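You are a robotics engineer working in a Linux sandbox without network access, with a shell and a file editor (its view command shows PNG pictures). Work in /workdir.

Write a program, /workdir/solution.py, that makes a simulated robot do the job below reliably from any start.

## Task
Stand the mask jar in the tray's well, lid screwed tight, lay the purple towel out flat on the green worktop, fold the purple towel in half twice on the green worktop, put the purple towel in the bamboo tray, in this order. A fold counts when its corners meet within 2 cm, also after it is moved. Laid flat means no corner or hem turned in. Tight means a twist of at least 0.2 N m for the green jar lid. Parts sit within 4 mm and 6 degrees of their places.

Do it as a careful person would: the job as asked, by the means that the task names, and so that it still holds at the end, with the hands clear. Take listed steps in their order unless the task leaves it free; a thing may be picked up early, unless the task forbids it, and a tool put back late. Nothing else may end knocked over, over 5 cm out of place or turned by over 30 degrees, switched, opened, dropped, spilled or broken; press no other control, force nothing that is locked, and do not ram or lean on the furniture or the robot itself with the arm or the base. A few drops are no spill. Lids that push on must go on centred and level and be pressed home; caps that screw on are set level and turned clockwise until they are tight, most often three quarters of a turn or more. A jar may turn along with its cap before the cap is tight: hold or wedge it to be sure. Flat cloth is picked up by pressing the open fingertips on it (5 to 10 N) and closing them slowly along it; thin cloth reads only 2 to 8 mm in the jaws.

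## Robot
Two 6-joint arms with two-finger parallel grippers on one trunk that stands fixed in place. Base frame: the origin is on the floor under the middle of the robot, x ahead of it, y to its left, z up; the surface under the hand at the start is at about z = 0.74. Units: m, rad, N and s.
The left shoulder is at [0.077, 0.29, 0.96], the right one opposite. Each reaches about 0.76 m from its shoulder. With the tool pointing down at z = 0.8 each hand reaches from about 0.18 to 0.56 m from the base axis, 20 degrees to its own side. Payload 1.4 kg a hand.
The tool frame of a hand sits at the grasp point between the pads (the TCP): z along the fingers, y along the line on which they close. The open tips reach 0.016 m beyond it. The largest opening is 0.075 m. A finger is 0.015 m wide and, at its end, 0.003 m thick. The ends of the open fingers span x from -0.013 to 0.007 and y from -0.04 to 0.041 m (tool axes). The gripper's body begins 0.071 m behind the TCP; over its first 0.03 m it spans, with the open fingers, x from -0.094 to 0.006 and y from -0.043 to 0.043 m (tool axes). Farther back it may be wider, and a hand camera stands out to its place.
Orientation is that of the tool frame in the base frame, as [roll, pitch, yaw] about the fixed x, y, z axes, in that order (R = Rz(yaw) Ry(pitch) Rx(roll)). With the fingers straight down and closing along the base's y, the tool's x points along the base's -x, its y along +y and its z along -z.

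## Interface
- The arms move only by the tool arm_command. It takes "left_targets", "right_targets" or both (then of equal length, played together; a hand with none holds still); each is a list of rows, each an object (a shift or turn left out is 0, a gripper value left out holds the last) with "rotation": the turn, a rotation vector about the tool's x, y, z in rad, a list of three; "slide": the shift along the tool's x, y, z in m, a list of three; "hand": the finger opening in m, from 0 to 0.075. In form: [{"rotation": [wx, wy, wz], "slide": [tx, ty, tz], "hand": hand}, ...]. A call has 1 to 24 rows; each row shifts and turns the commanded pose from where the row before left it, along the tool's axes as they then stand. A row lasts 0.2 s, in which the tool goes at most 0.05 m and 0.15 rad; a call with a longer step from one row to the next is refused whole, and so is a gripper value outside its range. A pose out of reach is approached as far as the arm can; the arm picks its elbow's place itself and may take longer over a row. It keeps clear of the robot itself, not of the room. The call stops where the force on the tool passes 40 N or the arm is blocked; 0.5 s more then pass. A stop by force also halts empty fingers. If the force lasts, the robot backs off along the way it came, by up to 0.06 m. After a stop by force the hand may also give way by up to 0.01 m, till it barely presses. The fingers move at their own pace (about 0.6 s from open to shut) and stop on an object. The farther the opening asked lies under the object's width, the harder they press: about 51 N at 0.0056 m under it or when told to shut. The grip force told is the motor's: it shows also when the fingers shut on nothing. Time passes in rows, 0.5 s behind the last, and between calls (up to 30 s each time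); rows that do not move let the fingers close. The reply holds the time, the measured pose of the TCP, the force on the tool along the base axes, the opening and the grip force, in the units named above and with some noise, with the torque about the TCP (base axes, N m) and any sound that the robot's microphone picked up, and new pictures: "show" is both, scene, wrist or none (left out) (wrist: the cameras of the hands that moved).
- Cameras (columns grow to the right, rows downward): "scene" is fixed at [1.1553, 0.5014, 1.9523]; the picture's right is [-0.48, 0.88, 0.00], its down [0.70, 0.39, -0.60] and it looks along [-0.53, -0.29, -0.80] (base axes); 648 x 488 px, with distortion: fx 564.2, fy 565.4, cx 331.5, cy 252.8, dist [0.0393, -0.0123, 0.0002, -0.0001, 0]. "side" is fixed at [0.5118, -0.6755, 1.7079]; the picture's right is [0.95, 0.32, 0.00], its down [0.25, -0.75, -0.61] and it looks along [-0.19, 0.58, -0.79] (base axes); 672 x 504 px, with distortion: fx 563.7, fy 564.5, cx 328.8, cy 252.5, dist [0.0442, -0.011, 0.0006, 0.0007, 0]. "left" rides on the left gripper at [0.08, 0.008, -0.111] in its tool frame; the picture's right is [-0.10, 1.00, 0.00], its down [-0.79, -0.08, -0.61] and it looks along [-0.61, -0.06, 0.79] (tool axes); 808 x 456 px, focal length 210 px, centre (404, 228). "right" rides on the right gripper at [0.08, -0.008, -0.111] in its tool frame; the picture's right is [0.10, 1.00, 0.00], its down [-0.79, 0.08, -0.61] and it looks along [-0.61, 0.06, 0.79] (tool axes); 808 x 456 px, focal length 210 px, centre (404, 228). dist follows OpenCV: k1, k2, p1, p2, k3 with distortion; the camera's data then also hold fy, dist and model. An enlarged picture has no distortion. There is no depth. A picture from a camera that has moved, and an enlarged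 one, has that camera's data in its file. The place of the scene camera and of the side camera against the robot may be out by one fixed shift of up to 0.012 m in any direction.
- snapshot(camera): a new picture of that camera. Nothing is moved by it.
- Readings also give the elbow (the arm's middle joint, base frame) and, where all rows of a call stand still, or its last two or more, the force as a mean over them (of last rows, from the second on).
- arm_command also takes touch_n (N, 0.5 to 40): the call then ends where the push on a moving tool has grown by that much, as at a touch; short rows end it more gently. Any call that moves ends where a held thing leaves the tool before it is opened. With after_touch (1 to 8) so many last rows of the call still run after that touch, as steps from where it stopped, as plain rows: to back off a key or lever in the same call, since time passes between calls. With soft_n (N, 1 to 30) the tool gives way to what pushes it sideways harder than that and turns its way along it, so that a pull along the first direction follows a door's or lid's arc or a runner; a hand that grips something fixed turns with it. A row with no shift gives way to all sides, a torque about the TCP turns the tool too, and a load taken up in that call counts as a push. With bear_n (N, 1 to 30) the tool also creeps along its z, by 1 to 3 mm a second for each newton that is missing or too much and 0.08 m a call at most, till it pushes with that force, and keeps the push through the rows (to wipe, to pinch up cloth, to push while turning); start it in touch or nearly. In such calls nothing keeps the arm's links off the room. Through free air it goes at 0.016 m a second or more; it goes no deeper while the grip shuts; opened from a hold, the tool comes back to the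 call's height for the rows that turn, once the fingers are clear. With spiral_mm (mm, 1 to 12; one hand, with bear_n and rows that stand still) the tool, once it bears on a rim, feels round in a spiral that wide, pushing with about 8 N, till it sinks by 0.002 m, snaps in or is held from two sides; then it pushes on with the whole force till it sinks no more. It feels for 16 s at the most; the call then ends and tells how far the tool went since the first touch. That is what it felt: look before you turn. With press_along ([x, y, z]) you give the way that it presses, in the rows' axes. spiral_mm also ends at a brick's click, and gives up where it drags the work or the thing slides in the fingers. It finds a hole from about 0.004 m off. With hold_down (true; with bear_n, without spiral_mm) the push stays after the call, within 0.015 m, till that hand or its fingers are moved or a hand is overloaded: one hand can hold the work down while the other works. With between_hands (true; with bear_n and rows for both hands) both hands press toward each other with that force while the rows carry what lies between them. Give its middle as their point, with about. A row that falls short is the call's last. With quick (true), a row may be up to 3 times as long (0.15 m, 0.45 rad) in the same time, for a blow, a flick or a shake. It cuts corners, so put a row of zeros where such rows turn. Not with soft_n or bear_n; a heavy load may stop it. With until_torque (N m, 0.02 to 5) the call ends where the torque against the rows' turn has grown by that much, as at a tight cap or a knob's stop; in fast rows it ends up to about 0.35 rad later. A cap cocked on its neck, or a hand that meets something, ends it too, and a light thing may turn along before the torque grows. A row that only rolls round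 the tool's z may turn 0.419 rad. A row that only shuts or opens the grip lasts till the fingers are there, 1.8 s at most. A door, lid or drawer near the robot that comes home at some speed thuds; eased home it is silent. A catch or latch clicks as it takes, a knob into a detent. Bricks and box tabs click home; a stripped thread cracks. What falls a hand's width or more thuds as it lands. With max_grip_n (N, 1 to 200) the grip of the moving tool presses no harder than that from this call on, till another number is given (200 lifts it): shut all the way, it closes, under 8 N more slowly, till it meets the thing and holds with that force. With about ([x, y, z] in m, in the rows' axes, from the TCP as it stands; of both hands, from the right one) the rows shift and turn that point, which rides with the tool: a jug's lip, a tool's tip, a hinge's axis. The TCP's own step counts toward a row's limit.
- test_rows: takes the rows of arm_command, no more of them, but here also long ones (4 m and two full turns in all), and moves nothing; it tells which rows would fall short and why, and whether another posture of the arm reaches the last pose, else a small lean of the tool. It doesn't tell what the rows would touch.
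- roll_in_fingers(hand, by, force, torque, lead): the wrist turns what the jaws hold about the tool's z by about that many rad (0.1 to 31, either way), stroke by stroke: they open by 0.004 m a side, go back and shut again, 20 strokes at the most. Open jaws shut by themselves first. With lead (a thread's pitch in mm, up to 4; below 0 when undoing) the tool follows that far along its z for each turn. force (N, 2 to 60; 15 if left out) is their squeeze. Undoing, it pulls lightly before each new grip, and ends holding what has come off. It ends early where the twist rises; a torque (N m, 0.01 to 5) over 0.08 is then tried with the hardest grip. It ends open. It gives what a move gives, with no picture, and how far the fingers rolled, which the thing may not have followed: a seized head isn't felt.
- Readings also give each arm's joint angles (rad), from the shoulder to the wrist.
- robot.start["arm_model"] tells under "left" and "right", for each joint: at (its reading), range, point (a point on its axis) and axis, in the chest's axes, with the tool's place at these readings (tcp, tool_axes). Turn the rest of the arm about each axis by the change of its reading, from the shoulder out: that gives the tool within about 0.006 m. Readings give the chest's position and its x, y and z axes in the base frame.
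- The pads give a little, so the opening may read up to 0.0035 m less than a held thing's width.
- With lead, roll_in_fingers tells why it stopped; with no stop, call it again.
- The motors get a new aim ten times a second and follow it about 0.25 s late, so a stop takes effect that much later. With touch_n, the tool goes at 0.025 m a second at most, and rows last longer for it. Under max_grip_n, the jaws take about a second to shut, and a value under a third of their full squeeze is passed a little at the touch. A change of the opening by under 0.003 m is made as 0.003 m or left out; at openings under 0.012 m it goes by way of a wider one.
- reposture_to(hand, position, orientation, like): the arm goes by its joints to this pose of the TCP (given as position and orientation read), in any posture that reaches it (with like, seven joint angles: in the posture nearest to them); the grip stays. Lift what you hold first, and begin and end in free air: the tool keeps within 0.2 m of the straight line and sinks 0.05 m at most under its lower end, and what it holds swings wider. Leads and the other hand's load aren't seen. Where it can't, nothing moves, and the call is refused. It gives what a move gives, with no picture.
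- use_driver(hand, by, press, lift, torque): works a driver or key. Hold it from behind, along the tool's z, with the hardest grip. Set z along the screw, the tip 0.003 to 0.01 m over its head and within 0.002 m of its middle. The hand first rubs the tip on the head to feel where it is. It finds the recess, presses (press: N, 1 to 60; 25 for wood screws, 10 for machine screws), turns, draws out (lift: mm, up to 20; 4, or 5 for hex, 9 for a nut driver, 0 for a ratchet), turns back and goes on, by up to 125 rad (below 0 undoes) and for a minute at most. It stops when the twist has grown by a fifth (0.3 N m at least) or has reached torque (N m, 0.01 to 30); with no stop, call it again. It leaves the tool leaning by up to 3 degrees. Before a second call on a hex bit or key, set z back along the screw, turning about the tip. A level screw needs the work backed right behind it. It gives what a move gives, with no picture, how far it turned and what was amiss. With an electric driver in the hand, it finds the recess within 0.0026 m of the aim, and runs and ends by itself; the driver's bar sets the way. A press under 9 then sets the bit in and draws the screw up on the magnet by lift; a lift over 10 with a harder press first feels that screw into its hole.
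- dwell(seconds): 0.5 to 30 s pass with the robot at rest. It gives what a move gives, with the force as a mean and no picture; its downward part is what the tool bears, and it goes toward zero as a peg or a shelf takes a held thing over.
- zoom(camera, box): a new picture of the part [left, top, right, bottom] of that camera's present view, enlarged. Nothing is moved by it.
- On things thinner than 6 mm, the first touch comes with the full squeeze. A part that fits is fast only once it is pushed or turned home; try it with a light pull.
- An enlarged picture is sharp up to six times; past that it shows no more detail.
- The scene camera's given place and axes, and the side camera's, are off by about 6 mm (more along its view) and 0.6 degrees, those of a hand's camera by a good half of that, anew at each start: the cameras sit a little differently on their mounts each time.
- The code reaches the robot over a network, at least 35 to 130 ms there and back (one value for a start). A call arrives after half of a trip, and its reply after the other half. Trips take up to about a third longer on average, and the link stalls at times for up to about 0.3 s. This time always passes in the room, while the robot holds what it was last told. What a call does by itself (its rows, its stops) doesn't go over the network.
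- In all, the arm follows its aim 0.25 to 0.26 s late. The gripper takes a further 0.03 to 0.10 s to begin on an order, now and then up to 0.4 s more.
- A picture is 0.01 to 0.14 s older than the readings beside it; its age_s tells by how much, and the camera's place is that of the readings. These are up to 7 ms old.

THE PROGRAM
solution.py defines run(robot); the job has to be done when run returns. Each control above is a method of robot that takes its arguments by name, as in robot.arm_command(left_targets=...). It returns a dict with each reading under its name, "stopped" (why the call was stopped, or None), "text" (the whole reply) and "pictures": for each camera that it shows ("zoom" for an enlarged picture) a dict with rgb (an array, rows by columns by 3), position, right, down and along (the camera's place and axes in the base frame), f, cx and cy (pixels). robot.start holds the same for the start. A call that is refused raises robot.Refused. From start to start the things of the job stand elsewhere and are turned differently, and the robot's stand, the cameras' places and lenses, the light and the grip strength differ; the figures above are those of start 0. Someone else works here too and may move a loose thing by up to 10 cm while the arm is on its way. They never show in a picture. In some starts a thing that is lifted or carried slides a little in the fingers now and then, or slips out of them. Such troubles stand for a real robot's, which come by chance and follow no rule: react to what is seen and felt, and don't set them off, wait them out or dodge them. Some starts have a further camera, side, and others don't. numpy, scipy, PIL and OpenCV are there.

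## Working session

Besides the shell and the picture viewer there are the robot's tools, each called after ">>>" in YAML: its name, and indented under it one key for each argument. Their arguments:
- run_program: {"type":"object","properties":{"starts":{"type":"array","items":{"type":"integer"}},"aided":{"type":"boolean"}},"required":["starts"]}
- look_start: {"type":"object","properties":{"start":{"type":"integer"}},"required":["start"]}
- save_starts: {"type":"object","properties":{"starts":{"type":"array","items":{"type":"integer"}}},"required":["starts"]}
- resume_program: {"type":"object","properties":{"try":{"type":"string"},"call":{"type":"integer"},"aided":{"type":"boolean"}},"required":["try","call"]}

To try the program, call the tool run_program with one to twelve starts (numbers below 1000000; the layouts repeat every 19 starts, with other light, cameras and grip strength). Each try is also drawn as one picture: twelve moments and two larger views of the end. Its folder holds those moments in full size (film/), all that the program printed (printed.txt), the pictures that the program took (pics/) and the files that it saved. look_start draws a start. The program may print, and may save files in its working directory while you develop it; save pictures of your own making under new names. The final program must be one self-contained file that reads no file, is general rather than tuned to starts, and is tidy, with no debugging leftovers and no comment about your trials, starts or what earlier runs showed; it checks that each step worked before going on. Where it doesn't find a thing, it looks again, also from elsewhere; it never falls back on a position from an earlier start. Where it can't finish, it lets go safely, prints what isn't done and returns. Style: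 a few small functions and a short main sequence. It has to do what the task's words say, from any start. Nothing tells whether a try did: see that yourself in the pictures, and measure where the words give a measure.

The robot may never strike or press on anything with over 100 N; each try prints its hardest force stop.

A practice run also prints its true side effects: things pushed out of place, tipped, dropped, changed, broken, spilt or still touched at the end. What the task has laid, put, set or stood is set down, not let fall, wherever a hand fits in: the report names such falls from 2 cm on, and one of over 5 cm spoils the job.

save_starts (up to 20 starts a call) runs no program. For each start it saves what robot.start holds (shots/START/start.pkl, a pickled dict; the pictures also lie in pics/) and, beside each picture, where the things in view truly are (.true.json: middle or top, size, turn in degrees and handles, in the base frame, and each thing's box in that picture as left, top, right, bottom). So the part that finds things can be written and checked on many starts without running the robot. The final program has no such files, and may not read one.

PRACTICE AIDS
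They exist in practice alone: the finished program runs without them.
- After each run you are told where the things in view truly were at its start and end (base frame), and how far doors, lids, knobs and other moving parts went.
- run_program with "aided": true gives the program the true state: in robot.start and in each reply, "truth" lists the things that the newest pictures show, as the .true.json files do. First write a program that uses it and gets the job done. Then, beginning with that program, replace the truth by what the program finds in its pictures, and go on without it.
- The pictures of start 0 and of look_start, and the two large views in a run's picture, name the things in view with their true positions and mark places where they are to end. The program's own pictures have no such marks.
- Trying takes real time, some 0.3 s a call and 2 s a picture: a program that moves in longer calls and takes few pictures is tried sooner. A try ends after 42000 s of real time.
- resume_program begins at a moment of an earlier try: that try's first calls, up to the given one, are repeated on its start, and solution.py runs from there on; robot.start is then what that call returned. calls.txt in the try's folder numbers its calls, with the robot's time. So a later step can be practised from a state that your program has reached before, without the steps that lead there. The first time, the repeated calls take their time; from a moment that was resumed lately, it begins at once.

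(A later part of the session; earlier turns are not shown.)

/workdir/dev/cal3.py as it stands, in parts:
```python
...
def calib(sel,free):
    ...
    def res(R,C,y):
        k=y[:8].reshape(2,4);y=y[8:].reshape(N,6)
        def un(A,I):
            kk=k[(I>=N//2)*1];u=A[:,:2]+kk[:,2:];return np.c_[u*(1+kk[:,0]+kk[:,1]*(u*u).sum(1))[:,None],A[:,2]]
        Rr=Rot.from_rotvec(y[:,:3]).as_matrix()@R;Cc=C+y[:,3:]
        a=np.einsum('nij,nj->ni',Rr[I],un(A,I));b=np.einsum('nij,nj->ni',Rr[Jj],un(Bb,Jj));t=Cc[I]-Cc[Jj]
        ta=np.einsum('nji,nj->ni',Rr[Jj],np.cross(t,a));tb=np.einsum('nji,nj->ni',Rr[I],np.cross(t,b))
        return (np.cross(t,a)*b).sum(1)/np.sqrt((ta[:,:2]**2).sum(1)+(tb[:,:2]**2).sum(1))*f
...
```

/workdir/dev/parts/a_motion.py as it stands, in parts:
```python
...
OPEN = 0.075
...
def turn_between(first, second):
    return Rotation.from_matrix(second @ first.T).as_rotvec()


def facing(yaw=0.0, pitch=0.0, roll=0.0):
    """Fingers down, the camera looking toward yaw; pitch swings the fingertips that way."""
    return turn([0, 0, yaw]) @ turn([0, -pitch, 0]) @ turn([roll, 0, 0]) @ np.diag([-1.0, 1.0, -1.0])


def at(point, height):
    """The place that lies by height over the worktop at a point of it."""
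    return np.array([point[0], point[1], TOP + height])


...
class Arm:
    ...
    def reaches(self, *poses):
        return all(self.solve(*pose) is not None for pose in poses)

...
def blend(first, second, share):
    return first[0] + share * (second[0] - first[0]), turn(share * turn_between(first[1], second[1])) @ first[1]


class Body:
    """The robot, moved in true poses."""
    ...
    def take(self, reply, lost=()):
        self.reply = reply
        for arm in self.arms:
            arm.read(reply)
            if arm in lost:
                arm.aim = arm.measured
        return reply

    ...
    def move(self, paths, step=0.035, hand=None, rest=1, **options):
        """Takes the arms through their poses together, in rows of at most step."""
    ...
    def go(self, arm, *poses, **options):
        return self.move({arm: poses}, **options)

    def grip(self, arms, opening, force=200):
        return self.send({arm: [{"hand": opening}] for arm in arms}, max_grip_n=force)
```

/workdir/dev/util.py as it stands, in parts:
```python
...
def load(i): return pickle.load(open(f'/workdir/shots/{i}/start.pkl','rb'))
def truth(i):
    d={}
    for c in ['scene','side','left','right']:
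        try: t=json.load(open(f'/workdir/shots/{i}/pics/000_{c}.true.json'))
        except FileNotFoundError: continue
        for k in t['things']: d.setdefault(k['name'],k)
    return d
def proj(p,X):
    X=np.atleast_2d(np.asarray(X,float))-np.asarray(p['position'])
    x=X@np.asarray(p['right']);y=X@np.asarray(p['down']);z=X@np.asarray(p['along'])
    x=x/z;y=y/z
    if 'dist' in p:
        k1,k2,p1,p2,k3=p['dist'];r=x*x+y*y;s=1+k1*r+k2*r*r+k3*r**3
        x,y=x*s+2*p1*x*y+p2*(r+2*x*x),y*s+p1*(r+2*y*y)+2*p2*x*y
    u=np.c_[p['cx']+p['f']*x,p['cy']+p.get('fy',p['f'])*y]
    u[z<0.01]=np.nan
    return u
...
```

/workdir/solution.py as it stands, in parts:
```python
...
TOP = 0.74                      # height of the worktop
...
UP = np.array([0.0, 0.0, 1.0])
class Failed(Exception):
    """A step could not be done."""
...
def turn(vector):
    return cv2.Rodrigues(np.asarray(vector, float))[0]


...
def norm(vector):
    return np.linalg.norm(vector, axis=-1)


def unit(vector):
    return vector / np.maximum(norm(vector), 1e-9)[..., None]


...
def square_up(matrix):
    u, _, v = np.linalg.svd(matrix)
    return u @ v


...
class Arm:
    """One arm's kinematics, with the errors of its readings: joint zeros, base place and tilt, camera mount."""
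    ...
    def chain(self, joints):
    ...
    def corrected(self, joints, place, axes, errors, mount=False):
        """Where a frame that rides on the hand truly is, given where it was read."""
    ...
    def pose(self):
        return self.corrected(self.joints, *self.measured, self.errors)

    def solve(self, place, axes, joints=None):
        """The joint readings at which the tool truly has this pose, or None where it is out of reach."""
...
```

View /tmp/a.png

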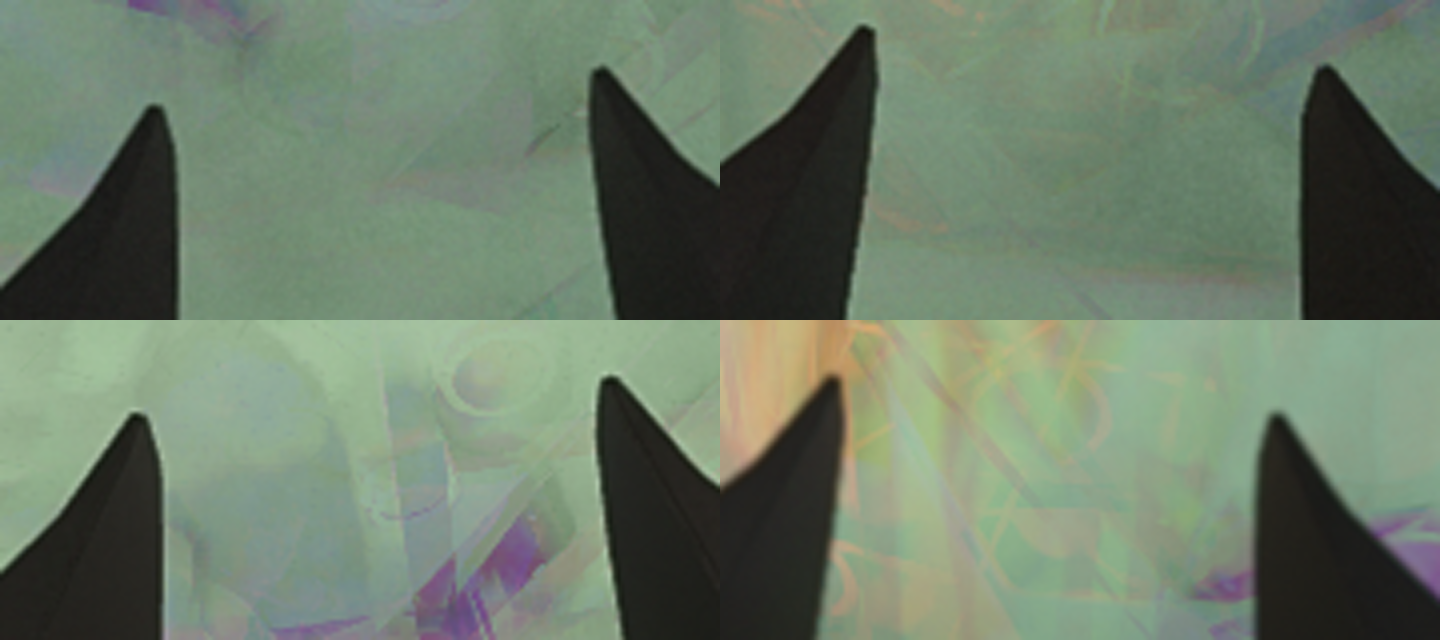

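```bash
cd /workdir/dev; cat > parts/b_vision.py <<'EOF'


# ---------------------------------------------------------------- pictures

HAND_OUTLINE = np.array([[-0.34, -0.21], [0.36, -0.21], [0.93, 0.36], [0.7, 0.9], [0.5, 1.2], [-0.5, 1.2],
                         [-0.75, 0.8], [-0.96, 0.34]])       # where a hand's camera sees its own gripper


def chroma(rgb, blur=0.8):
    """Log ratios of green to red and to blue: they hardly change with shade."""
    logs = np.log(cv2.GaussianBlur(rgb.astype(np.float32), (0, 0), blur) + 8)
    return logs[..., 1:2] - logs[..., 0::2]


def worktop_colour(pictures):
    """The commonest bright pale green, as chroma."""
    colours = np.concatenate([chroma(p["rgb"])[p["rgb"][..., 1] > 80][::5] for p in pictures])
    counts, reds, blues = np.histogram2d(*colours.T, bins=30, range=[[0.08, 0.38], [0.04, 0.28]])
    red, blue = np.unravel_index(ndimage.gaussian_filter(counts, 1).argmax(), counts.shape)
    return np.median(colours[norm(colours - [reds[red], blues[blue]]) < 0.06], axis=0)


class View:
    """A picture with its camera's true pose."""

    def __init__(self, picture, colour, arm=None):
        self.rgb, self.arm = picture["rgb"], arm
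        self.focal = np.array([picture["f"], picture.get("fy", picture["f"])])
        self.centre = np.array([picture["cx"], picture["cy"]]) - 0.5
        self.dist = picture.get("dist")
        self.given = (np.array(picture["position"], float),
                      square_up(np.c_[picture["right"], picture["down"], picture["along"]]))
        self.joints = arm.joints if arm else None
        self.place, self.axes = self.posed(arm.errors) if arm else self.given
        self.colour = colour

    def posed(self, errors):
        return self.arm.corrected(self.joints, *self.given, errors, mount=True)

    @property
    def tint(self):
        """Chroma against the worktop's."""
        return chroma(self.rgb) - self.colour

    def pixels(self, points):
        seen = (np.asarray(points, float) - self.place) @ self.axes
        flat = seen[..., :2] / np.maximum(seen[..., 2:], 1e-3)
        if self.dist is not None:
            square = np.minimum((flat ** 2).sum(-1, keepdims=True), 1.5)
            flat = flat * (1 + self.dist[0] * square + self.dist[1] * square ** 2)
        return self.centre + self.focal * flat

    def rays(self, pixels):
        flat = bent = (np.asarray(pixels, float) - self.centre) / self.focal
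        for _ in range(0 if self.dist is None else 4):
            square = (flat ** 2).sum(-1, keepdims=True)
            flat = bent / (1 + self.dist[0] * square + self.dist[1] * square ** 2)
        return np.concatenate([flat, np.ones_like(flat[..., :1])], -1) @ self.axes.T

    def ground(self, pixels, height=0.0):
        rays = self.rays(pixels)
        return self.place[:2] + rays[..., :2] * (TOP + height - self.place[2]) / rays[..., 2:]

    def beside_hand(self):
        mask = np.ones(self.rgb.shape[:2], np.uint8)
        if self.arm:
            cv2.fillPoly(mask, [np.round(self.centre + self.focal * HAND_OUTLINE).astype(np.int32)], 0)
        return mask

    def clear(self):
        """Where the picture shows something other than the black parts of the robot."""
        dark = cv2.GaussianBlur(self.rgb, (0, 0), 1).max(2) < 95
        dark &= norm(self.tint + self.colour) < 0.25
        dark = cv2.morphologyEx(dark.astype(np.uint8), cv2.MORPH_OPEN, np.ones((3, 3)))
        return cv2.dilate(dark, np.ones((5, 5))) == 0


def sample(image, pixels, outside=0.0):
    return ndimage.map_coordinates(image.astype(np.float32), [pixels[..., 1], pixels[..., 0]], order=1, cval=outside)


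class Grid:
    """A map of the worktop's plane as an array: rows along x, columns along y."""

    def __init__(self, low=(0.05, -0.65), high=(1.0, 0.7), cell=0.002):
        self.low, self.cell = np.array(low), cell
        self.shape = tuple(np.ceil((np.array(high) - low) / cell).astype(int))
        self.points = self.place(np.moveaxis(np.indices(self.shape), 0, -1))

    def place(self, index):
        return self.low + self.cell * np.asarray(index)

    def index(self, place):
        return (np.asarray(place)[..., :2] - self.low) / self.cell

    def read(self, image, places):
        return sample(image, self.index(places)[..., ::-1])

    def warp(self, view, image, height=0.0):
        pixels = view.pixels(np.dstack([self.points, np.full(self.shape, TOP + height)])).astype(np.float32)
        return cv2.remap(image.astype(np.float32), pixels, None, cv2.INTER_LINEAR)

    def share(self, views, test, height=0.0):
        """For each cell, the share of the views that see it in which it passes the test, and their number."""
        passed, seen = np.zeros(self.shape), np.zeros(self.shape)
        for view in views:
            clear = view.clear()
            passed += self.warp(view, test(view) & clear, height)
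            seen += self.warp(view, clear, height)
        return passed / np.maximum(seen, 0.5), seen


def is_worktop(view):
    return norm(view.tint) < 0.09


def largest(mask):
    labels, count = ndimage.label(mask)
    return labels == 1 + np.argmax(np.bincount(labels.ravel())[1:]) if count else mask


def steepest(image, points, normals, reach, width=2.0):
    """Along each normal, where the image rises most: that pixel, the rise, and the values before and after it."""
    steps = np.arange(-reach - width, reach + width + 0.01, 0.5)
    values = sample(image, points[:, None] + normals[:, None] * steps[:, None], np.nan)
    span = int(4 * width)
    rise = np.nan_to_num(values[:, span:] - values[:, :-span], nan=-1e3)
    best, rows = rise.argmax(1), np.arange(len(points))
    near = np.clip(best[:, None] + np.arange(-4, 5), 0, rise.shape[1] - 1)
    weight = np.maximum(rise[rows[:, None], near] - 0.6 * rise[rows, best, None], 1e-9)
    offset = -reach + 0.5 * (weight * near).sum(1) / weight.sum(1)
    inside = (best > 0) & (best < rise.shape[1] - 1) & (rise.min(1) > -1e3)
    return points + normals * offset[:, None], np.where(inside, rise[rows, best], 0.0)


def pixel_normals(view, points, along, across):
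    """The pixels of points on a line, and unit normals to it in the picture on the side of across."""
    pixels = view.pixels(points)
    normals = unit(view.pixels(points + 1e-3 * along) - pixels)[:, ::-1] * [1, -1]
    side = np.sign(((view.pixels(points + 1e-3 * across) - pixels) * normals).sum(1))
    return pixels, normals * side[:, None]


# ---------------------------------------------------------------- calibration

SURVEY = [((0.28, 0.28, 0.98), (0.0, 0.0, 0.0)), ((0.38, 0.15, 0.96), (-0.4, 0.0, 0.0)),
          ((0.46, 0.24, 0.92), (-0.9, 0.0, 0.0)), ((0.47, 0.32, 0.97), (-0.1, 0.2, 0.0)),
          ((0.38, 0.33, 0.95), (0.7, 0.0, 0.0)), ((0.36, 0.22, 0.93), (0.3, 0.35, 0.2)),
          ((0.30, 0.16, 0.93), (-0.1, 0.0, -0.25)), ((0.36, 0.25, 1.0), (-0.3, 0.0, 0.0))]
FINGERTIPS = np.array([[0.0, -0.0397, 0.016], [0.0, 0.0397, 0.016]])     # as the camera sees the open fingers' ends
ERROR_SIZES = np.r_[[0.007] * 3, [0.05] * 3, [0.015] * 3, [0.01] * 2, [0.003] * 3, [0.005] * 3]
PLAY = np.r_[[0.0015] * 3, [0.0004] * 3]


class Worktop:
    """The worktop's rectangle: its turn, and how far its near, far, right and left edges lie from the origin."""

    def __init__(self, numbers):
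        self.numbers = np.array(numbers, float)
        self.near, self.far, self.right, self.left = numbers[1:]
        self.axes = turn([0, 0, numbers[0]])

    def edge(self, which, shares):
        """Points along one edge, its direction, and the way inward."""
        across, along = (0, 1) if which < 2 else (1, 0)
        low, high = self.numbers[1 + 2 * along:3 + 2 * along]
        points = (self.numbers[1 + which] * self.axes[:, across] + TOP * UP
                  + np.outer(low + shares * (high - low), self.axes[:, along]))
        return points, self.axes[:, along], self.axes[:, across] * (-1) ** which

    def room(self, places):
        """How far places lie inside the edges."""
        local = np.asarray(places)[..., :2] @ self.axes[:2, :2]
        return np.minimum(local - [self.near, self.right], [self.far, self.left] - local).min(-1)


def rough_worktop(views):
    grid = Grid(cell=0.004)
    green = grid.share(views, is_worktop)[0] > 0.4
    green = largest(ndimage.binary_opening(green, iterations=2))
    if green.sum() * grid.cell ** 2 < 0.2:
        raise Failed("the green worktop was not found")
    places = grid.points[green]
    angle = (np.radians(cv2.minAreaRect(places.astype(np.float32))[2]) + np.pi / 4) % (np.pi / 2) - np.pi / 4
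    local = places @ turn([0, 0, angle])[:2, :2]
    return Worktop(np.r_[angle, np.percentile(local, [0.1, 99.9], axis=0).T.ravel()])


def worktop_edges(views, worktop, reach):
    """Rows of view, edge and the ray in the camera's axes, for the points at which the views show an edge."""
    found = []
    for number, view in enumerate(views):
        green = cv2.GaussianBlur(view.rgb.astype(np.float32) @ np.float32([-0.6, 1, -0.4]), (0, 0), 0.7)
        clear, plain = view.clear() & (view.beside_hand() > 0), is_worktop(view)
        for which in range(4):
            points, along, inward = worktop.edge(which, np.linspace(0.03, 0.97, 50))
            pixels, normals = pixel_normals(view, points, along, inward)
            pixels, rise = steepest(green, pixels, normals, reach)
            good = (rise > 10) & (sample(plain, pixels + 4 * normals) > 0.9) & (sample(clear, pixels - 3 * normals) > 0.9)
            rays = view.rays(pixels[good]) @ view.axes
            found.append(np.c_[np.tile([number, which], (len(rays), 1)), rays])
    return np.concatenate(found)


def shared_features(views):
    """Rows of two views and the rays, in their cameras' axes, to a feature that both show."""
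    sift, matcher = cv2.SIFT_create(700, contrastThreshold=0.015, enable_precise_upscale=True), cv2.BFMatcher()
    marks, rays, found = [], [], []
    for view in views:
        mask = view.beside_hand() & view.clear()
        keys, mark = sift.detectAndCompute(cv2.cvtColor(view.rgb, cv2.COLOR_RGB2GRAY), mask)
        marks.append(mark)
        rays.append(view.rays(np.reshape([key.pt for key in keys], (-1, 2))) @ view.axes)
    for i in range(len(views)):
        for j in range(i):
            if min(len(rays[i]), len(rays[j])) > 10:
                pairs = sorted((a.distance / (b.distance + 1e-6), a.queryIdx, a.trainIdx)
                               for a, b in matcher.knnMatch(marks[i], marks[j], k=2))
                found += [np.r_[i, j, rays[i][a], rays[j][b]] for ratio, a, b in pairs[:80] if ratio < 0.72]
    return np.array(found)


def seen_fingertips(views):
    """The rays, in the camera's axes, to the ends of the open fingers, which stay put while all else moves."""
    image = np.median([view.rgb[185:245, 320:490].max(2) for view in views], axis=0).astype(np.float32)
    image = cv2.resize(image, None, fx=4, fy=4, interpolation=cv2.INTER_CUBIC)
    dark = image < (np.percentile(image, 3) + np.median(image)) / 2
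    tips = []
    for first in (0, 340):
        rows, columns = np.nonzero(largest(dark[:, first:first + 340]))
        end = rows < rows.min() + 8
        tips.append([320 + (first + columns[end].mean() - 1.5) / 4, 185 + (rows.min() - 2) / 4])
    return (np.array(tips) - views[0].centre) / views[0].focal


def calibrate(arms, views):
    """Fits the arms' errors, so that all views agree on their features and on a level, square worktop."""
    pairs = shared_features(views)
    first, second = pairs[:, :2].astype(int).T
    owner = [arms.index(view.arm) for view in views]
    tips = [seen_fingertips([view for view in views if view.arm is arm]) for arm in arms]
    sizes = np.r_[ERROR_SIZES, ERROR_SIZES, np.ones(5), np.tile(PLAY, len(views))]
    focal, edges = views[0].focal[0], np.zeros((0, 5))

    def cameras(x):
        poses = [view.posed(x[17 * k:17 * k + 17]) for view, k in zip(views, owner)]
        return np.array([pose[0] for pose in poses]), np.array([pose[1] for pose in poses])

    def tip_misses(x):
        misses = []
        for k, arm in enumerate(arms):
            view, errors = views[owner.index(k)], x[17 * k:17 * k + 17]
            tool, camera = arm.corrected(view.joints, *arm.chain(view.joints)[:2], errors), view.posed(errors)
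            seen = (tool[0] + FINGERTIPS @ tool[1].T - camera[0]) @ camera[1]
            misses.append((seen[:, :2] / seen[:, 2:] - tips[k]).ravel() * focal)
        return np.concatenate(misses)

    def misses(x, places, axes):
        play = x[39:].reshape(-1, 6)
        places, axes = places + play[:, 3:], Rotation.from_rotvec(play[:, :3]).as_matrix() @ axes
        a, b = np.einsum("nij,nj->ni", axes[first], pairs[:, 2:5]), np.einsum("nij,nj->ni", axes[second], pairs[:, 5:])
        base = places[first] - places[second]
        across_a, across_b = np.cross(base, a), np.cross(base, b)
        features = (across_a * b).sum(1) / np.hypot(norm(across_a), norm(across_b) + 1e-9)
        number, which = edges[:, :2].astype(int).T
        lines = [Worktop(x[34:39]).edge(k, np.zeros(1)) for k in range(4)]
        point, along = np.array([line[0][0] for line in lines]), np.array([line[1] for line in lines])
        plane = np.einsum("nji,nj->ni", axes[number], np.cross(point[which] - places[number], along[which]))
        return focal * np.r_[features, (plane * edges[:, 2:]).sum(1) / norm(plane[:, :2])]

    def adjust(x, scales):
        for scale in scales:
            posed, nudges = cameras(x), 1e-6 * np.eye(len(x))
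            now, tip = misses(x, *posed), tip_misses(x)
            slope = np.stack([misses(x + d, *(cameras(x + d) if k < 34 else posed)) - now
                              for k, d in enumerate(nudges)], 1) / 1e-6
            tip_slope = np.stack([tip_misses(x + d) - tip if k < 34 else 0 * tip for k, d in enumerate(nudges)], 1) / 1e-6
            weight = 0.5 * scale ** 2 / (scale ** 2 + now ** 2) ** 2
            tip_weight = 4 / (1 + (tip / 10) ** 2)
            prior = np.where(sizes < 1, sizes ** -2, 0)
            x = x - np.linalg.solve((slope.T * weight) @ slope + (tip_slope.T * tip_weight) @ tip_slope + np.diag(prior + 10),
                                    slope.T @ (weight * now) + tip_slope.T @ (tip_weight * tip) + prior * x)
        for k, arm in enumerate(arms):
            arm.errors = x[17 * k:17 * k + 17]
        for view, play in zip(views, x[39:].reshape(-1, 6)):
            place, axes = view.posed(view.arm.errors)
            view.place, view.axes = place + play[3:], turn(play[:3]) @ axes
        return x, now

    x, _ = adjust(np.zeros(len(sizes)), (25, 15, 8, 4, 2, 1, 1))
    x[34:39] = rough_worktop(views).numbers
    for reach, scales in ((14, (6, 3, 2)), (5, (1.5, 1, 0.7, 0.7))):
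        edges = worktop_edges(views, Worktop(x[34:39]), reach)
        x, left = adjust(x, scales)
    if (abs(left[:len(pairs)]) < 1).sum() < 200 or (abs(left[len(pairs):]) < 1).sum() < 150:
        raise Failed("the hands' cameras could not be calibrated")
    return Worktop(x[34:39])
EOF
cat > build.py <<'EOF'
import sys,glob
src=''.join(open(f).read() for f in sorted(glob.glob('/workdir/dev/parts/*.py')))
open('/workdir/dev/lib.py','w').write(src)
if len(sys.argv)>1:
    open('/workdir/solution.py','w').write(src+''.join(open('/workdir/dev/'+f).read() for f in sys.argv[1:] if f!='final'))
EOF
python3 build.py; cat > tips.py <<'EOF'
from lib import *
import util
out={'left':[],'right':[]}
for i in range(19):
    s=util.load(i)
    for h in out:
        a=Arm(h,s);v=View(s['pictures'][h],0,a);t=seen_fingertips([v])
        r=np.c_[t,[1,1]]@v.axes.T@a.measured[1];c=(v.place-a.measured[0])@a.measured[1]
        out[h].append(np.r_[(c+r*((0.016-c[2])/r[:,2:]))[:,:2].ravel(),c])
np.set_printoptions(suppress=True,precision=2)
for h,o in out.items(): o=np.array(o)*1e3;print(h,np.median(o,0),o.mean(0),o.std(0))
EOF
python3 tips.py
cat > tcal.py <<'EOF'
from lib import *
import pickle,sys,time,lib
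np.set_printoptions(suppress=True,precision=2,linewidth=200)
def survey_of(d):
    L=pickle.load(open(d+'/log.pkl','rb'));arms=(Arm('left',L[0][1]),Arm('right',L[0][1]));views=[]
    col={a:worktop_colour([r['pictures'][a.side] for _,r in L[:9]]) for a in arms}
    for _,r in L[:9]:
        for a in arms: a.read(r);views.append(View(r['pictures'][a.side],col[a],a))
    return arms,views,{t['name']:t for _,r in L for t in r['truth']}
if __name__=='__main__':
  for d in sys.argv[1:]:
    arms,views,T=survey_of(d);t=time.time();w=calibrate(arms,views)
    c=T['green worktop']['top'];print(d,round(time.time()-t,1),'top',np.degrees(w.numbers[0]).round(2),(w.numbers[1:]-[c[0]-.305,c[0]+.305,c[1]-.4575,c[1]+.4575])*1e3)
    for a in arms: e=a.errors;print('  dq',np.degrees(e[:6]),'base',e[6:9]*1e3,np.degrees(e[9:11]),'mount',e[11:14]*1e3,np.degrees(e[14:]))
    pickle.dump((arms,views,T,w),open(d+'/cal.pkl','wb'))
EOF
python3 tcal.py ../runs/003_start*
```

```text
left [   4.95  -38.97    5.55   40.78   79.96    8.15 -110.56] [   8.51  -37.53    6.16   40.89   79.95    8.17 -110.53] [7.21 7.   3.12 2.64 0.18 0.17 0.22]
right [  13.89  -41.25    9.84   40.76   80.18   -6.57 -110.13] [  11.89  -43.84   11.85   42.76   80.16   -6.6  -110.08] [4.24 6.31 7.55 6.75 0.2  0.16 0.22]
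../runs/003_start0 7.8 top -0.05 [10.98 10.23 -3.63  1.35]
  dq [ 0.07  0.02 -0.11 -4.08  0.17 -0.92] base [-7.52 -1.92 -0.53] [ 0.07 -0.08] mount [-1.23 -3.27 -0.45] [0.09 0.04 0.05]
  dq [ 0.02  0.46 -0.03  0.97  0.9   0.76] base [ 7.52  1.92 -4.  ] [ 0.11 -0.79] mount [-9.23 -3.92 -1.68] [ 0.02 -0.13  0.05]
../runs/003_start1 7.8 top 0.73 [-3.74  2.06 -1.3   0.06]
  dq [ 0.49  0.46  0.13 -1.23  3.5  -1.14] base [-14.64  -1.36  -6.09] [-0.08 -1.2 ] mount [-6.66 -3.04  4.81] [ 0.18 -0.11 -0.1 ]
  dq [ 0.38  0.32  0.13  4.08 -0.88 -0.14] base [14.64  1.35 -7.18] [-0.14 -0.85] mount [-2.25  2.03 -3.12] [ 0.08  0.06 -0.06]
../runs/003_start2 7.7 top -0.32 [ 2.1   4.92 -2.34  0.82]
  dq [ 0.12  0.5   0.02  1.06 -0.24 -1.43] base [ 5.44 -2.55 -6.43] [ 0.04 -0.77] mount [-0.83 -0.33 -2.64] [0.15 0.06 0.04]
  dq [ 0.16  0.53 -0.19 -0.25  1.88  0.93] base [-5.44  2.55 -4.11] [-0.01 -0.93] mount [-0.62 -0.9  -5.99] [-0.03  0.05 -0.08]
../runs/003_start9 7.6 top -0.28 [-16.08  -6.17  -3.77  -1.17]
  dq [-0.55  0.39  0.31  4.11 -2.52  1.65] base [ 1.72 -0.3  -6.61] [ 0.32 -0.81] mount [-3.73 -2.49  3.26] [-0.02  0.05  0.06]
  dq [-0.54  0.13  0.46  3.96 -0.99 -0.68] base [-1.72  0.3  -7.34] [ 0.24 -0.9 ] mount [-5.24 -1.07 -4.86] [ 0.02 -0.11  0.04]
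```

```bash
cd /workdir/dev; cat > exp3.py <<'EOF'


import pickle
def run(robot):
    b = Body(robot); log=[(None,robot.start)]
    for (x,y,z),(yaw,pitch,roll) in SURVEY:
        paths={a:[(np.array([x,a.sign*y,z]),facing(a.sign*yaw,pitch,a.sign*roll))] for a in b.arms}
        s=b.move(paths,show='wrist',rest=2)
        log.append((None,b.reply))
    rng=np.random.default_rng(1)
    while len(log)<33:
        y=rng.uniform(-.02,.36);paths={}
        for a in b.arms:
            for k in range(100):
                p=np.array([rng.uniform(.27,.56),y if a is b.left else y-.4,rng.uniform(.87,.98)])
                R=facing(rng.uniform(-1,1)-.4*a.sign,rng.uniform(-.15,.4),rng.uniform(-.25,.25))
                if a.reaches((p,R),blend(a.aimed,(p,R),.5)): paths[a]=[(p,R)];break
        if len(paths)==2:
            s=b.move(paths,rest=2)
            if s: print(s)
            b.move(paths,show='wrist',rest=0)
            log.append((None,b.reply))
    pickle.dump(log,open('log.pkl','wb'))
EOF
python3 build.py exp3.py
```

```text
(no output)
```

>>> run_program:
  starts: [14,5]
  aided: true

```text
start 14: the program ran to its end; ended at 101 s after 56 calls; force stops 0; side effects: none; picture: runs/004_start14/film.png
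truly, at the start (base frame, m): mask jar middle [0.506, 0.336, 0.764], turned 11.0 degrees; green jar lid middle [0.432, 0.227, 0.747], turned -24.0 degrees; purple towel middle [0.466, 0.062, 0.762], its own corners [[0.374, 0.005, 0.743], [0.54, -0.039, 0.743], [0.602, 0.11, 0.743], [0.375, 0.006, 0.769]], 27% lying open; green worktop top [0.535, -0.012, 0.74], turned -90.0 degrees; tray top [0.401, -0.348, 0.745], turned -90.0 degrees; bamboo tray middle [0.437, -0.348, 0.753], turned -90.0 degrees
truly, at the end (base frame, m): mask jar middle [0.506, 0.336, 0.764], turned 11.0 degrees; green jar lid middle [0.432, 0.227, 0.747], turned -24.0 degrees; purple towel middle [0.466, 0.062, 0.762], its own corners [[0.374, 0.005, 0.743], [0.54, -0.039, 0.743], [0.602, 0.11, 0.743], [0.375, 0.006, 0.769]], 27% lying open; green worktop top [0.535, -0.012, 0.74], turned -90.0 degrees; tray top [0.401, -0.348, 0.745], turned -90.0 degrees; bamboo tray middle [0.437, -0.348, 0.753], turned -90.0 degrees; pink scent flask middle [0.375, -0.633, 0.774], turned -85.0 degrees; atomiser pump middle [0.525, -0.653, 0.782], turned -90.0 degrees; purple scent flask middle [0.391, -0.703, 0.774], turned -87.0 degrees; atomiser pump middle [0.525, -0.703, 0.782], turned -90.0 degrees; pump holder middle [0.525, -0.703, 0.769], turned -90.0 degrees; teal scent flask middle [0.383, -0.772, 0.774], turned -97.0 degrees; atomiser pump middle [0.525, -0.753, 0.782], turned -90.0 degrees
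truly, parts that move: compact lid turns from 0 (shut) to 115 (open) degrees: -0 at the start, -0 to -0 on the way, -0 at the end

start 5: the program ran to its end; ended at 107 s after 56 calls; force stops 0; side effects: none; picture: runs/004_start5/film.png
truly, at the start (base frame, m): mask jar middle [0.366, 0.229, 0.764], turned 138.0 degrees; green jar lid middle [0.389, 0.393, 0.747], turned 128.0 degrees; purple towel middle [0.415, 0.008, 0.766], its own corners [[0.326, -0.039, 0.743], [0.478, -0.104, 0.743], [0.521, 0.068, 0.743], [0.326, -0.022, 0.785]], 24% lying open; green worktop top [0.435, -0.012, 0.74], turned -90.0 degrees; tray top [0.301, -0.348, 0.745], turned -90.0 degrees; bamboo tray middle [0.337, -0.348, 0.753], turned -90.0 degrees; tester wipe middle [0.404, 0.517, 0.804], its own corners [[0.373, 0.55, 0.803], [0.375, 0.49, 0.803], [0.435, 0.484, 0.803], [0.433, 0.544, 0.803]], 100% lying open; compact lid middle [0.305, 0.57, 0.814], turned to -0.0 degrees (shut 0.0, open 115.0)
truly, at the end (base frame, m): mask jar middle [0.366, 0.229, 0.764], turned 138.0 degrees; green jar lid middle [0.389, 0.393, 0.747], turned 128.0 degrees; purple towel middle [0.415, 0.008, 0.766], its own corners [[0.326, -0.039, 0.743], [0.478, -0.104, 0.743], [0.521, 0.068, 0.743], [0.326, -0.022, 0.785]], 24% lying open; green worktop top [0.435, -0.012, 0.74], turned -90.0 degrees; tray top [0.301, -0.348, 0.745], turned -90.0 degrees; bamboo tray middle [0.337, -0.348, 0.753], turned -90.0 degrees; pink scent flask middle [0.275, -0.633, 0.774], turned -85.0 degrees; atomiser pump middle [0.425, -0.653, 0.782], turned -90.0 degrees; atomiser pump middle [0.425, -0.703, 0.782], turned -90.0 degrees; purple scent flask middle [0.291, -0.703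, 0.774], turned -87.0 degrees; pump holder middle [0.425, -0.703, 0.769], turned -90.0 degrees; atomiser pump middle [0.425, -0.753, 0.782], turned -90.0 degrees; teal scent flask middle [0.283, -0.772, 0.774], turned -97.0 degrees
truly, parts that move: compact lid turns from 0 (shut) to 115 (open) degrees: -0 at the start, -0 to -0 on the way, -0 at the end
```

```bash
cd /workdir/dev; cat > free_ba.py <<'EOF'
from lib import *
import pickle,sys,time
from tcal import survey_of
from scipy import sparse
from scipy.sparse.linalg import spsolve
np.set_printoptions(suppress=True,precision=2,linewidth=200)
d=sys.argv[1]
arms,views,T=survey_of(d);w=calibrate(arms,views)
L=pickle.load(open(d+'/log.pkl','rb'))
for _,r in L[9:]:
    for k,a in enumerate(arms):
        if a.side in r.get('pictures',{}): a.read(r);views.append(View(r['pictures'][a.side],views[k].colour,a))
pairs=shared_features(views);first,second=pairs[:,:2].astype(int).T;N=len(views)
P0=np.array([v.place for v in views]);A0=np.array([v.axes for v in views]);f=views[0].focal[0]
c=T['green worktop']['top']
x=np.zeros((N,6));W=Worktop(w.numbers)
def ep(pa,aa,pb,ab):
    a=np.einsum('nij,nj->ni',aa,pairs[:,2:5]);b=np.einsum('nij,nj->ni',ab,pairs[:,5:]);t=pa-pb
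    ca,cb=np.cross(t,a),np.cross(t,b);return f*(ca*b).sum(1)/np.hypot(norm(ca),norm(cb)+1e-9)
def ed(P,A):
    n,wh=edges[:,:2].astype(int).T;ls=[W.edge(k,np.zeros(1)) for k in range(4)];pt=np.array([l[0][0] for l in ls]);al=np.array([l[1] for l in ls])
    pl=np.einsum('nji,nj->ni',A[n],np.cross(pt[wh]-P[n],al[wh]));return f*(pl*edges[:,2:]).sum(1)/norm(pl[:,:2])
def po(x): return P0+x[:,3:],Rotation.from_rotvec(x[:,:3]).as_matrix()@A0
for it,sc in enumerate((3,2,2,1,1,1,.7,.5,.5,.5,.5,.5)):
    P,A=po(x)
    if it%4==0:
        for v,p,a in zip(views,P,A): v.place,v.axes=p,a
        edges=worktop_edges(views,W,6)
    r=np.r_[ep(P[first],A[first],P[second],A[second]),ed(P,A)];m=len(first);n=edges[:,0].astype(int)
    rows=[];cols=[];vals=[]
    for k in range(6):
        P1,A1=po(x+1e-6*np.eye(6)[k])
        rows+=[np.arange(m),np.arange(m),m+np.arange(len(n))];cols+=[first*6+k,second*6+k,n*6+k]
        vals+=[(ep(P1[first],A1[first],P[second],A[second])-r[:m])/1e-6,(ep(P[first],A[first],P1[second],A1[second])-r[:m])/1e-6,(ed(P1,A1)-r[m:])/1e-6]
    Jm=sparse.csr_matrix((np.concatenate(vals),(np.concatenate(rows),np.concatenate(cols))),shape=(len(r),6*N))
    wt=sc*sc/(sc*sc+r*r)**2;pr=np.tile([.02]*3+[.004]*3,N)**-2.
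    H=(Jm.T@sparse.diags(wt)@Jm).toarray()+np.diag(pr);x=x-np.linalg.solve(H,Jm.T@(wt*r)+pr*x.ravel()).reshape(N,6)
print(len(r),(abs(r)<1).mean(),np.median(abs(r[m:])))
sd=np.sqrt(np.diag(np.linalg.inv(H))).reshape(N,6)
print('held-out corrections rms deg/mm',np.degrees(x[18:,:3].std(0)),x[18:,3:].std(0)*1e3,'mean',np.degrees(x[18:,:3].mean(0)),x[18:,3:].mean(0)*1e3,'sd',np.degrees(np.median(sd[:,:3])),np.median(sd[:,3:])*1e3)
P,A=po(x)
for v,p,a in zip(views,P,A): v.place,v.axes=p,a;v.rgb=None
pickle.dump((arms,views,sd),open(d+'/free.pkl','wb'))
EOF
cat > fit2.py <<'EOF'
from lib import *
import pickle,sys
np.set_printoptions(suppress=True,precision=2,linewidth=200)
for d in sys.argv[1:]:
  arms,views,sd=pickle.load(open(d+'/free.pkl','rb'))
  for a in arms:
    V=[v for v in views if v.arm is a]
    def torque(q):
        p,R,pts,ax=a.chain(q);out=np.zeros(6)
        ms=[(1.5,(pts[1]+pts[2])/2,2),(1.0,(pts[2]+pts[3])/2,3),(.45,pts[3],3),(.4,pts[4],4),(1.0,(pts[5]+p)/2,6)]
        for m,c,n in ms:
            for j in range(n): out[j]+=np.cross(c-pts[j],[0,0,-9.8*m])@ax[j]
        return out
    tq=[torque(v.joints) for v in V]
    for name,tilt,flex in(('plain',1e-5,1e-7),('tilt',.01,1e-7),('flex',1e-5,.01),('both',.01,.01)):
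        sz=np.r_[ERROR_SIZES,[flex]*3];sz[9:11]=tilt
        def fun(x):
            x=x*sz;o=[]
            for v,t in zip(V,tq):
                e=x[:17].copy();e[1:4]+=x[17:]*t[1:4];p,R=v.posed(e);o.append(np.r_[(p-v.place)/.0005,turn_between(v.axes,R)/.002])
            return np.r_[np.ravel(o),x/sz]
        s=least_squares(fun,np.zeros(20),loss='soft_l1');x=s.x*sz;r=s.fun[:-20].reshape(-1,6)
        print(a.side[0],name,'cost %.0f'%s.cost,'mm',np.median(abs(r[:,:3]),0)*.5,'deg',np.degrees(np.median(abs(r[:,3:]),0)*.002),'dq',np.degrees(x[:6]),'base',x[6:9]*1e3,np.degrees(x[9:11]),'mnt',x[11:14]*1e3,'flex',np.degrees(x[17:]))
EOF
for s in 14 5; do python3 free_ba.py ../runs/004_start$s & done; wait; python3 fit2.py ../runs/004_start14 ../runs/004_start5
```

```text
26659 0.29997374245095465 0.1027013658938043
held-out corrections rms deg/mm [0.22 0.23 0.22] [1.22 1.92 1.76] mean [-0.01 -0.11  0.02] [-0.15 -0.34 -1.33] sd 0.043356911676097835 0.4668879681243353
29125 0.4287038626609442 0.08319357609758103
held-out corrections rms deg/mm [0.2  0.24 0.16] [2.16 1.91 1.15] mean [0.04 0.07 0.  ] [ 0.87  0.26 -0.23] sd 0.02680243781468181 0.2939606049295998
l plain cost 151 mm [0.31 0.49 0.46] deg [0.11 0.1  0.12] dq [-0.2  -0.54  0.12  0.06 -2.02  5.28] base [16.62  2.89 -4.87] [ 0. -0.] mnt [ 0.13  0.81 -1.1 ] flex [0. 0. 0.]
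l tilt cost 139 mm [0.3  0.5  0.63] deg [0.09 0.12 0.12] dq [-0.21 -0.12  0.22 -0.06 -2.17  5.3 ] base [17.25  3.13 -5.1 ] [ 0.   -0.57] mnt [ 0.06  0.84 -1.24] flex [0. 0. 0.]
l flex cost 126 mm [0.39 0.57 0.41] deg [0.13 0.07 0.12] dq [-0.22 -1.17  0.35  0.22 -1.99  5.26] base [17.28  2.59 -5.78] [ 0. -0.] mnt [ 0.29  0.73 -0.73] flex [ 0.05 -0.05  0.54]
l both cost 108 mm [0.34 0.54 0.37] deg [0.07 0.06 0.12] dq [-0.22 -0.77  0.46  0.09 -2.07  5.29] base [18.08  2.61 -6.  ] [-0.1  -0.62] mnt [ 0.24  0.76 -0.82] flex [ 0.05 -0.05  0.55]
r plain cost 239 mm [0.51 0.57 0.58] deg [0.14 0.22 0.09] dq [-0.15 -0.63  0.81 -6.86 -0.35 -2.9 ] base [-10.97  -2.64   1.98] [-0. -0.] mnt [-2.92 -1.27 10.04] flex [0. 0. 0.]
r tilt cost 212 mm [0.55 0.63 0.45] deg [0.06 0.15 0.1 ] dq [-0.19 -0.25  0.99 -7.04 -0.71 -2.9 ] base [-10.32  -3.14   2.17] [-0.19 -0.56] mnt [-3.03 -1.39 10.02] flex [0. 0. 0.]
r flex cost 205 mm [0.53 0.5  0.43] deg [0.13 0.07 0.09] dq [-0.16 -1.49 -0.09 -6.96 -0.36 -2.93] base [-10.4   -2.14   3.04] [-0. -0.] mnt [-3.12 -1.49 11.15] flex [0.07 0.2  0.24]
r both cost 177 mm [0.57 0.43 0.32] deg [0.07 0.08 0.09] dq [-0.16 -1.11  0.1  -7.   -0.54 -2.89] base [-9.58 -2.48  2.46] [-0.05 -0.58] mnt [-3.17 -1.6  10.86] flex [0.08 0.18 0.19]
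l plain cost 221 mm [0.61 1.07 0.78] deg [0.17 0.17 0.15] dq [ 0.57  0.18 -0.31 -3.2   1.37 -2.32] base [-2.98 -1.33  6.27] [ 0. -0.] mnt [ 1.8  -1.43 -5.62] flex [0. 0. 0.]
l tilt cost 194 mm [0.72 1.07 0.77] deg [0.09 0.16 0.16] dq [ 0.53  0.52 -0.28 -3.31  0.97 -2.26] base [-2.88 -0.25  6.27] [ 0.38 -0.52] mnt [ 1.33 -1.45 -5.54] flex [0. 0. 0.]
l flex cost 211 mm [0.65 1.04 0.82] deg [0.11 0.13 0.15] dq [ 0.53 -0.16 -1.43 -3.23  1.41 -2.36] base [-2.99 -1.56  6.47] [ 0. -0.] mnt [ 1.59 -1.62 -5.13] flex [0.03 0.2  0.21]
l both cost 189 mm [0.58 1.08 0.73] deg [0.11 0.13 0.15] dq [ 0.53  0.13 -0.49 -3.23  1.05 -2.27] base [-2.49 -0.5   5.74] [ 0.32 -0.49] mnt [ 1.34 -1.57 -5.44] flex [0.03 0.04 0.17]
r plain cost 186 mm [0.42 0.92 0.38] deg [0.13 0.15 0.16] dq [ 0.11 -0.15  0.07 -1.03  2.12  1.54] base [5.75 1.32 2.04] [ 0. -0.] mnt [ 3.56 -1.63 -5.4 ] flex [0. 0. 0.]
r tilt cost 176 mm [0.45 0.81 0.45] deg [0.09 0.15 0.17] dq [ 0.14  0.09  0.16 -1.1   2.3   1.54] base [6.21 1.77 2.09] [ 0.25 -0.28] mnt [ 3.65 -1.56 -5.38] flex [0. 0. 0.]
r flex cost 174 mm [0.4  0.87 0.41] deg [0.1  0.08 0.16] dq [ 0.11 -0.43 -0.42 -1.08  2.1   1.53] base [5.94 1.5  2.68] [ 0. -0.] mnt [ 3.63 -1.72 -4.67] flex [0.02 0.09 0.27]
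r both cost 160 mm [0.47 0.65 0.55] deg [0.06 0.08 0.16] dq [ 0.15 -0.24 -0.4  -1.19  2.27  1.54] base [6.38 2.02 2.88] [ 0.29 -0.29] mnt [ 3.71 -1.65 -4.47] flex [0.03 0.11 0.33]
```

```bash
cd /workdir/dev; cat > fit3.py <<'EOF'
from lib import *
import pickle,sys
from tcal import survey_of
np.set_printoptions(suppress=True,precision=2,linewidth=200)
for d in sys.argv[1:]:
  arms,views,sd=pickle.load(open(d+'/free.pkl','rb'));_,sv,_=survey_of(d)
  for k,a in enumerate(arms):
    V=[v for v in views if v.arm is a]
    def torque(q):
        p,R,pts,ax=a.chain(q);out=np.zeros(6)
        ms=[(1.5,(pts[1]+pts[2])/2,2),(1.0,(pts[2]+pts[3])/2,3),(.45,pts[3],3),(.4,pts[4],4),(1.0,(pts[5]+p)/2,6)]
        for m,c,n in ms:
            for j in range(n): out[j]+=np.cross(c-pts[j],[0,0,-9.8*m])@ax[j]
        return out
    tq=[torque(v.joints) for v in V]
    sz=np.r_[ERROR_SIZES,[.01]*4];sz[11:14]=.02
    def fun(x):
        x=x*sz;o=[]
        for v,t in zip(V,tq):
            e=x[:17].copy();e[1:5]+=x[17:]*t[1:5];p,R=v.posed(e);o.append(np.r_[(p-v.place)/.0005,turn_between(v.axes,R)/.002])
        return np.r_[np.ravel(o),x/sz]
    s=least_squares(fun,np.zeros(21),loss='soft_l1');x=s.x*sz;e=x[:17]
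    v=V[1];t=seen_fingertips(sv[k::2]);tool=a.corrected(v.joints,*a.chain(v.joints)[:2],e);cam=v.posed(e)
    c=(cam[0]-tool[0])@tool[1];r=np.c_[t,[1,1]]@cam[1].T@tool[1]
    r=r/r[:,2:];dz=.0794/(r[1,1]-r[0,1])
    print(a.side[0],'cost %.0f'%s.cost,'mount',e[11:14]*1e3,np.degrees(e[14:]),'survey mount',a.errors[11:14]*1e3,'tips by spacing',((c+r*dz)*1e3).ravel(),'at z=16',((c+r*(0.016-c[2]))[:,:2]*1e3).ravel(),'flex',np.degrees(x[17:]))
EOF
python3 fit3.py ../runs/004_start14 ../runs/004_start5
```

```text
l cost 99 mount [ 0.33  0.78 -0.43] [-0.23 -0.17 -0.03] survey mount [-2.54  1.57 -1.64] tips by spacing [  3.4  -39.98  16.54   4.18  39.42  16.54] at z=16 [  3.73 -39.77   4.51  39.29] flex [ 0.05 -0.04  0.58  0.66]
r cost 169 mount [-3.05 -1.58 11.41] [ 0.15  0.02 -0.02] survey mount [-6.19 -1.61  8.18] tips by spacing [  3.94 -39.92  18.36   4.4   39.48  18.36] at z=16 [  5.41 -39.28   5.86  38.52] flex [0.08 0.2  0.19 0.6 ]
l cost 174 mount [ 1.5  -1.63 -4.91] [ 0.42 -0.    0.02] survey mount [-0.84 -1.75 -5.21] tips by spacing [  2.52 -39.92  16.73   2.24  39.48  16.73] at z=16 [  2.95 -39.66   2.68  39.3 ] flex [0.03 0.06 0.19 0.98]
r cost 154 mount [ 3.77 -1.66 -4.32] [-0.01  0.26  0.02] survey mount [ 0.38 -1.58 -6.54] tips by spacing [  4.04 -39.69  17.63   4.28  39.71  17.63] at z=16 [  5.02 -39.3    5.26  39.12] flex [0.03 0.12 0.32 0.63]
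```

```bash
cd /workdir/dev; python3 - <<'EOF'
s=open('parts/b_vision.py').read()
s=s.replace("[[0.0, -0.0397, 0.016], [0.0, 0.0397, 0.016]])     #","[[0.0042, -0.0395, 0.016], [0.0045, 0.0391, 0.016]])   #")
s=s.replace("[0.003] * 3, [0.005] * 3]","[0.005] * 3, [0.005] * 3]")
s+='''

def survey(body):
    """Looks round with both hands, calibrates them, and gives the views."""
    replies = []
    for (x, y, z), (yaw, pitch, roll) in SURVEY:
        body.move({arm: [(np.array([x, arm.sign * y, z]), facing(arm.sign * yaw, pitch, arm.sign * roll))]
                   for arm in body.arms}, rest=2, hand=OPEN, show="wrist")
        replies.append(body.reply)
    views = []
    for arm in body.arms:
        arm.colour = worktop_colour([reply["pictures"][arm.side] for reply in replies])
        for reply in replies:
            arm.read(reply)
            views.append(View(reply["pictures"][arm.side], arm.colour, arm))
    body.worktop = calibrate(body.arms, views)
    return views


def look(body, arm, points=None):
    """A new view of a hand's camera; with points, enlarged to the part that holds them."""
    if points is None:
        return View(body.robot.snapshot(camera=arm.side)["pictures"][arm.side], arm.colour, arm)
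    whole = look(body, arm)
    pixels, size = whole.pixels(points), np.array(whole.rgb.shape[1::-1])
    half = np.clip((np.ptp(pixels, axis=0) / size).max(), 1 / 6, 1) * size / 2
    middle = np.clip((pixels.min(0) + pixels.max(0)) / 2, half, size - half)
    box = [int(round(edge)) for edge in (*(middle - half), *(middle + half))]
    return View(body.robot.zoom(camera=arm.side, box=box)["pictures"]["zoom"], arm.colour, arm)
'''
open('parts/b_vision.py','w').write(s)
EOF
cat > harness.py <<'EOF'


import pickle, os, time
np.set_printoptions(suppress=True, precision=1, linewidth=200)
OUT = open('dev.txt', 'w')
def say(*a):
    print(*a, file=OUT, flush=True)
class Counting:
    def __init__(s, r): s.r = r; s.n = 0; s.truth = {}; s.note(r.start)
    def note(s, reply):
        for t in reply.get('truth') or []: s.truth[t['name']] = t
    def __getattr__(s, k):
        f = getattr(s.r, k)
        if k in ('start', 'Refused'): return f
        def g(**kw):
            s.n += 1; reply = f(**kw); s.note(reply); return reply
        return g
def save_state(b, **extra):
    st = dict(arms=[{k: v for k, v in a.__dict__.items() if k != 'reply'} for a in b.arms], top=b.worktop.numbers, n=b.robot.n, truth=b.robot.truth,
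              extra={**getattr(b, 'extra', {}), **extra}, model=b.start0)
    b.extra = st['extra']
    pickle.dump(st, open(f'state_{b.robot.n}.pkl', 'wb')); say('STATE saved at call', b.robot.n)
def begin(robot, state=None):
    r = Counting(robot)
    if state is None:
        b = Body(r); b.start0 = {k: v for k, v in robot.start.items() if k != 'pictures'}; b.views = survey(b)
        T = r.truth; c = T.get('green worktop', {}).get('top'); w = b.worktop
        b.extra = {}
        if c:
            mid = np.array([w.far - .305 - .003, (w.left + w.right) / 2 + .001]); b.extra['gauge'] = (np.array(c[:2]), mid, w.numbers[0])
        save_state(b); return b
    st = pickle.load(open(state, 'rb')); b = Body.__new__(Body); b.robot = r; r.n = st['n']; r.truth = {**st['truth'], **r.truth}
    b.left, b.right = b.arms = Arm.__new__(Arm), Arm.__new__(Arm)
    for a, d in zip(b.arms, st['arms']): a.__dict__.update(d)
    b.worktop = Worktop(st['top']); b.extra = st['extra']; b.start0 = st['model']; b.reply = robot.start
    if 'left_position' in robot.start: b.take(robot.start)
    return b
def mine(b, p):
    c, mid, yaw = b.extra['gauge']; p = np.array(p, float); out = p.copy()
    out[..., :2] = (p[..., :2] - c + mid) @ turn([0, 0, yaw])[:2, :2].T; return out
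def true_of(b, name, key='centre'): return mine(b, b.robot.truth[name][key])
def keep(name, v):
    d = dict(rgb=v.rgb, focal=v.focal, centre=v.centre, dist=v.dist, place=v.place, axes=v.axes, colour=v.colour, arm=v.arm.side if v.arm else None)
    pickle.dump(d, open(name + '.view', 'wb'))
def tell(b, arm, tag=''):
    r = b.reply; s = arm.side
    say(b.robot.n, tag, 't', r['t'], 'p', (arm.pose[0] - TOP * UP) * 1e3, 'F', r.get(s + '_mean force', r[s + '_wrist_force']), 'Tq', r[s + '_wrist_torque'], 'gap', r[s + '_finger_gap'], r[s + '_grip_force'], r['stopped'] or '',
        [l for l in r['text'].split('\n') if not l.startswith(('left', 'right', 'chest', 't:'))])
EOF
cat > exp4.py <<'EOF'
def box(c,r,h): return np.array([[c[0]+i*r,c[1]+j*r,TOP+k*h] for i in(-1,1) for j in(-1,1) for k in(0,1)])
def run(robot):
    b=begin(robot);L,R=b.arms
    jar=true_of(b,'mask jar');lid=true_of(b,'green jar lid');well=true_of(b,'bamboo tray')+[.133,0,0]
    say('jar',jar*1e3,'lid',lid*1e3)
    def tr():
        T=b.robot.truth;say('      lid',T['green jar lid']['centre'],T['green jar lid']['yaw'],T['green jar lid']['tilt'],'jar',T['mask jar']['centre'],T['mask jar']['yaw'],T['mask jar']['tilt'])
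    b.move({L:[(at(jar,.13),facing())],R:[(at(well,.13),facing())]},rest=2)
    keep('jar1',look(b,L,box(jar,.035,.05)));keep('well1',look(b,R,box(well,.05,.03)))
    b.move({L:[(at(jar-[.1,0,0],.06+.07),facing()),(at(jar-[.1,0,0],.04),facing())],R:[(at(well+[.03,0,0],.08),facing())]},rest=2)
    keep('jar2',look(b,L,box(jar,.035,.05)));keep('well2',look(b,R,box(well,.05,.03)))
    b.go(L,(at(jar-[.1,0,0],.1),facing()),(at(lid,.1),facing(.8)),(at(lid,.06),facing(.8)),rest=2)
    keep('lid1',look(b,L,box(lid,.035,.02)))
    b.go(L,(at(lid,.03),facing(.8)),rest=1);tell(b,L)
    b.go(L,(at(lid,.005),facing(.8)),step=.005,touch_n=4);tell(b,L,'touch')
    b.go(L,(at(lid,.0185),facing(.8)),rest=2);tell(b,L)
    b.grip([L],0.0);tell(b,L,'grip')
    b.go(L,(at(lid,.08),facing(.8)),rest=2,show='wrist');tell(b,L);tr()
    keep('lid2',look(b,L,box(lid,.045,.09)))
    b.go(L,(at(jar,.08),facing(1.3)),rest=2,show='wrist');tell(b,L);tr()
    keep('lid3',look(b,L,box(jar,.045,.09)))
    save_state(b)
EOF
python3 build.py harness.py exp4.py
cat >> util.py <<'EOF'
def lview(path):
    import lib
    d=pickle.load(open(path,'rb'));v=lib.View.__new__(lib.View);v.__dict__.update(d);return v
EOF
```

```text
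(no output)
```

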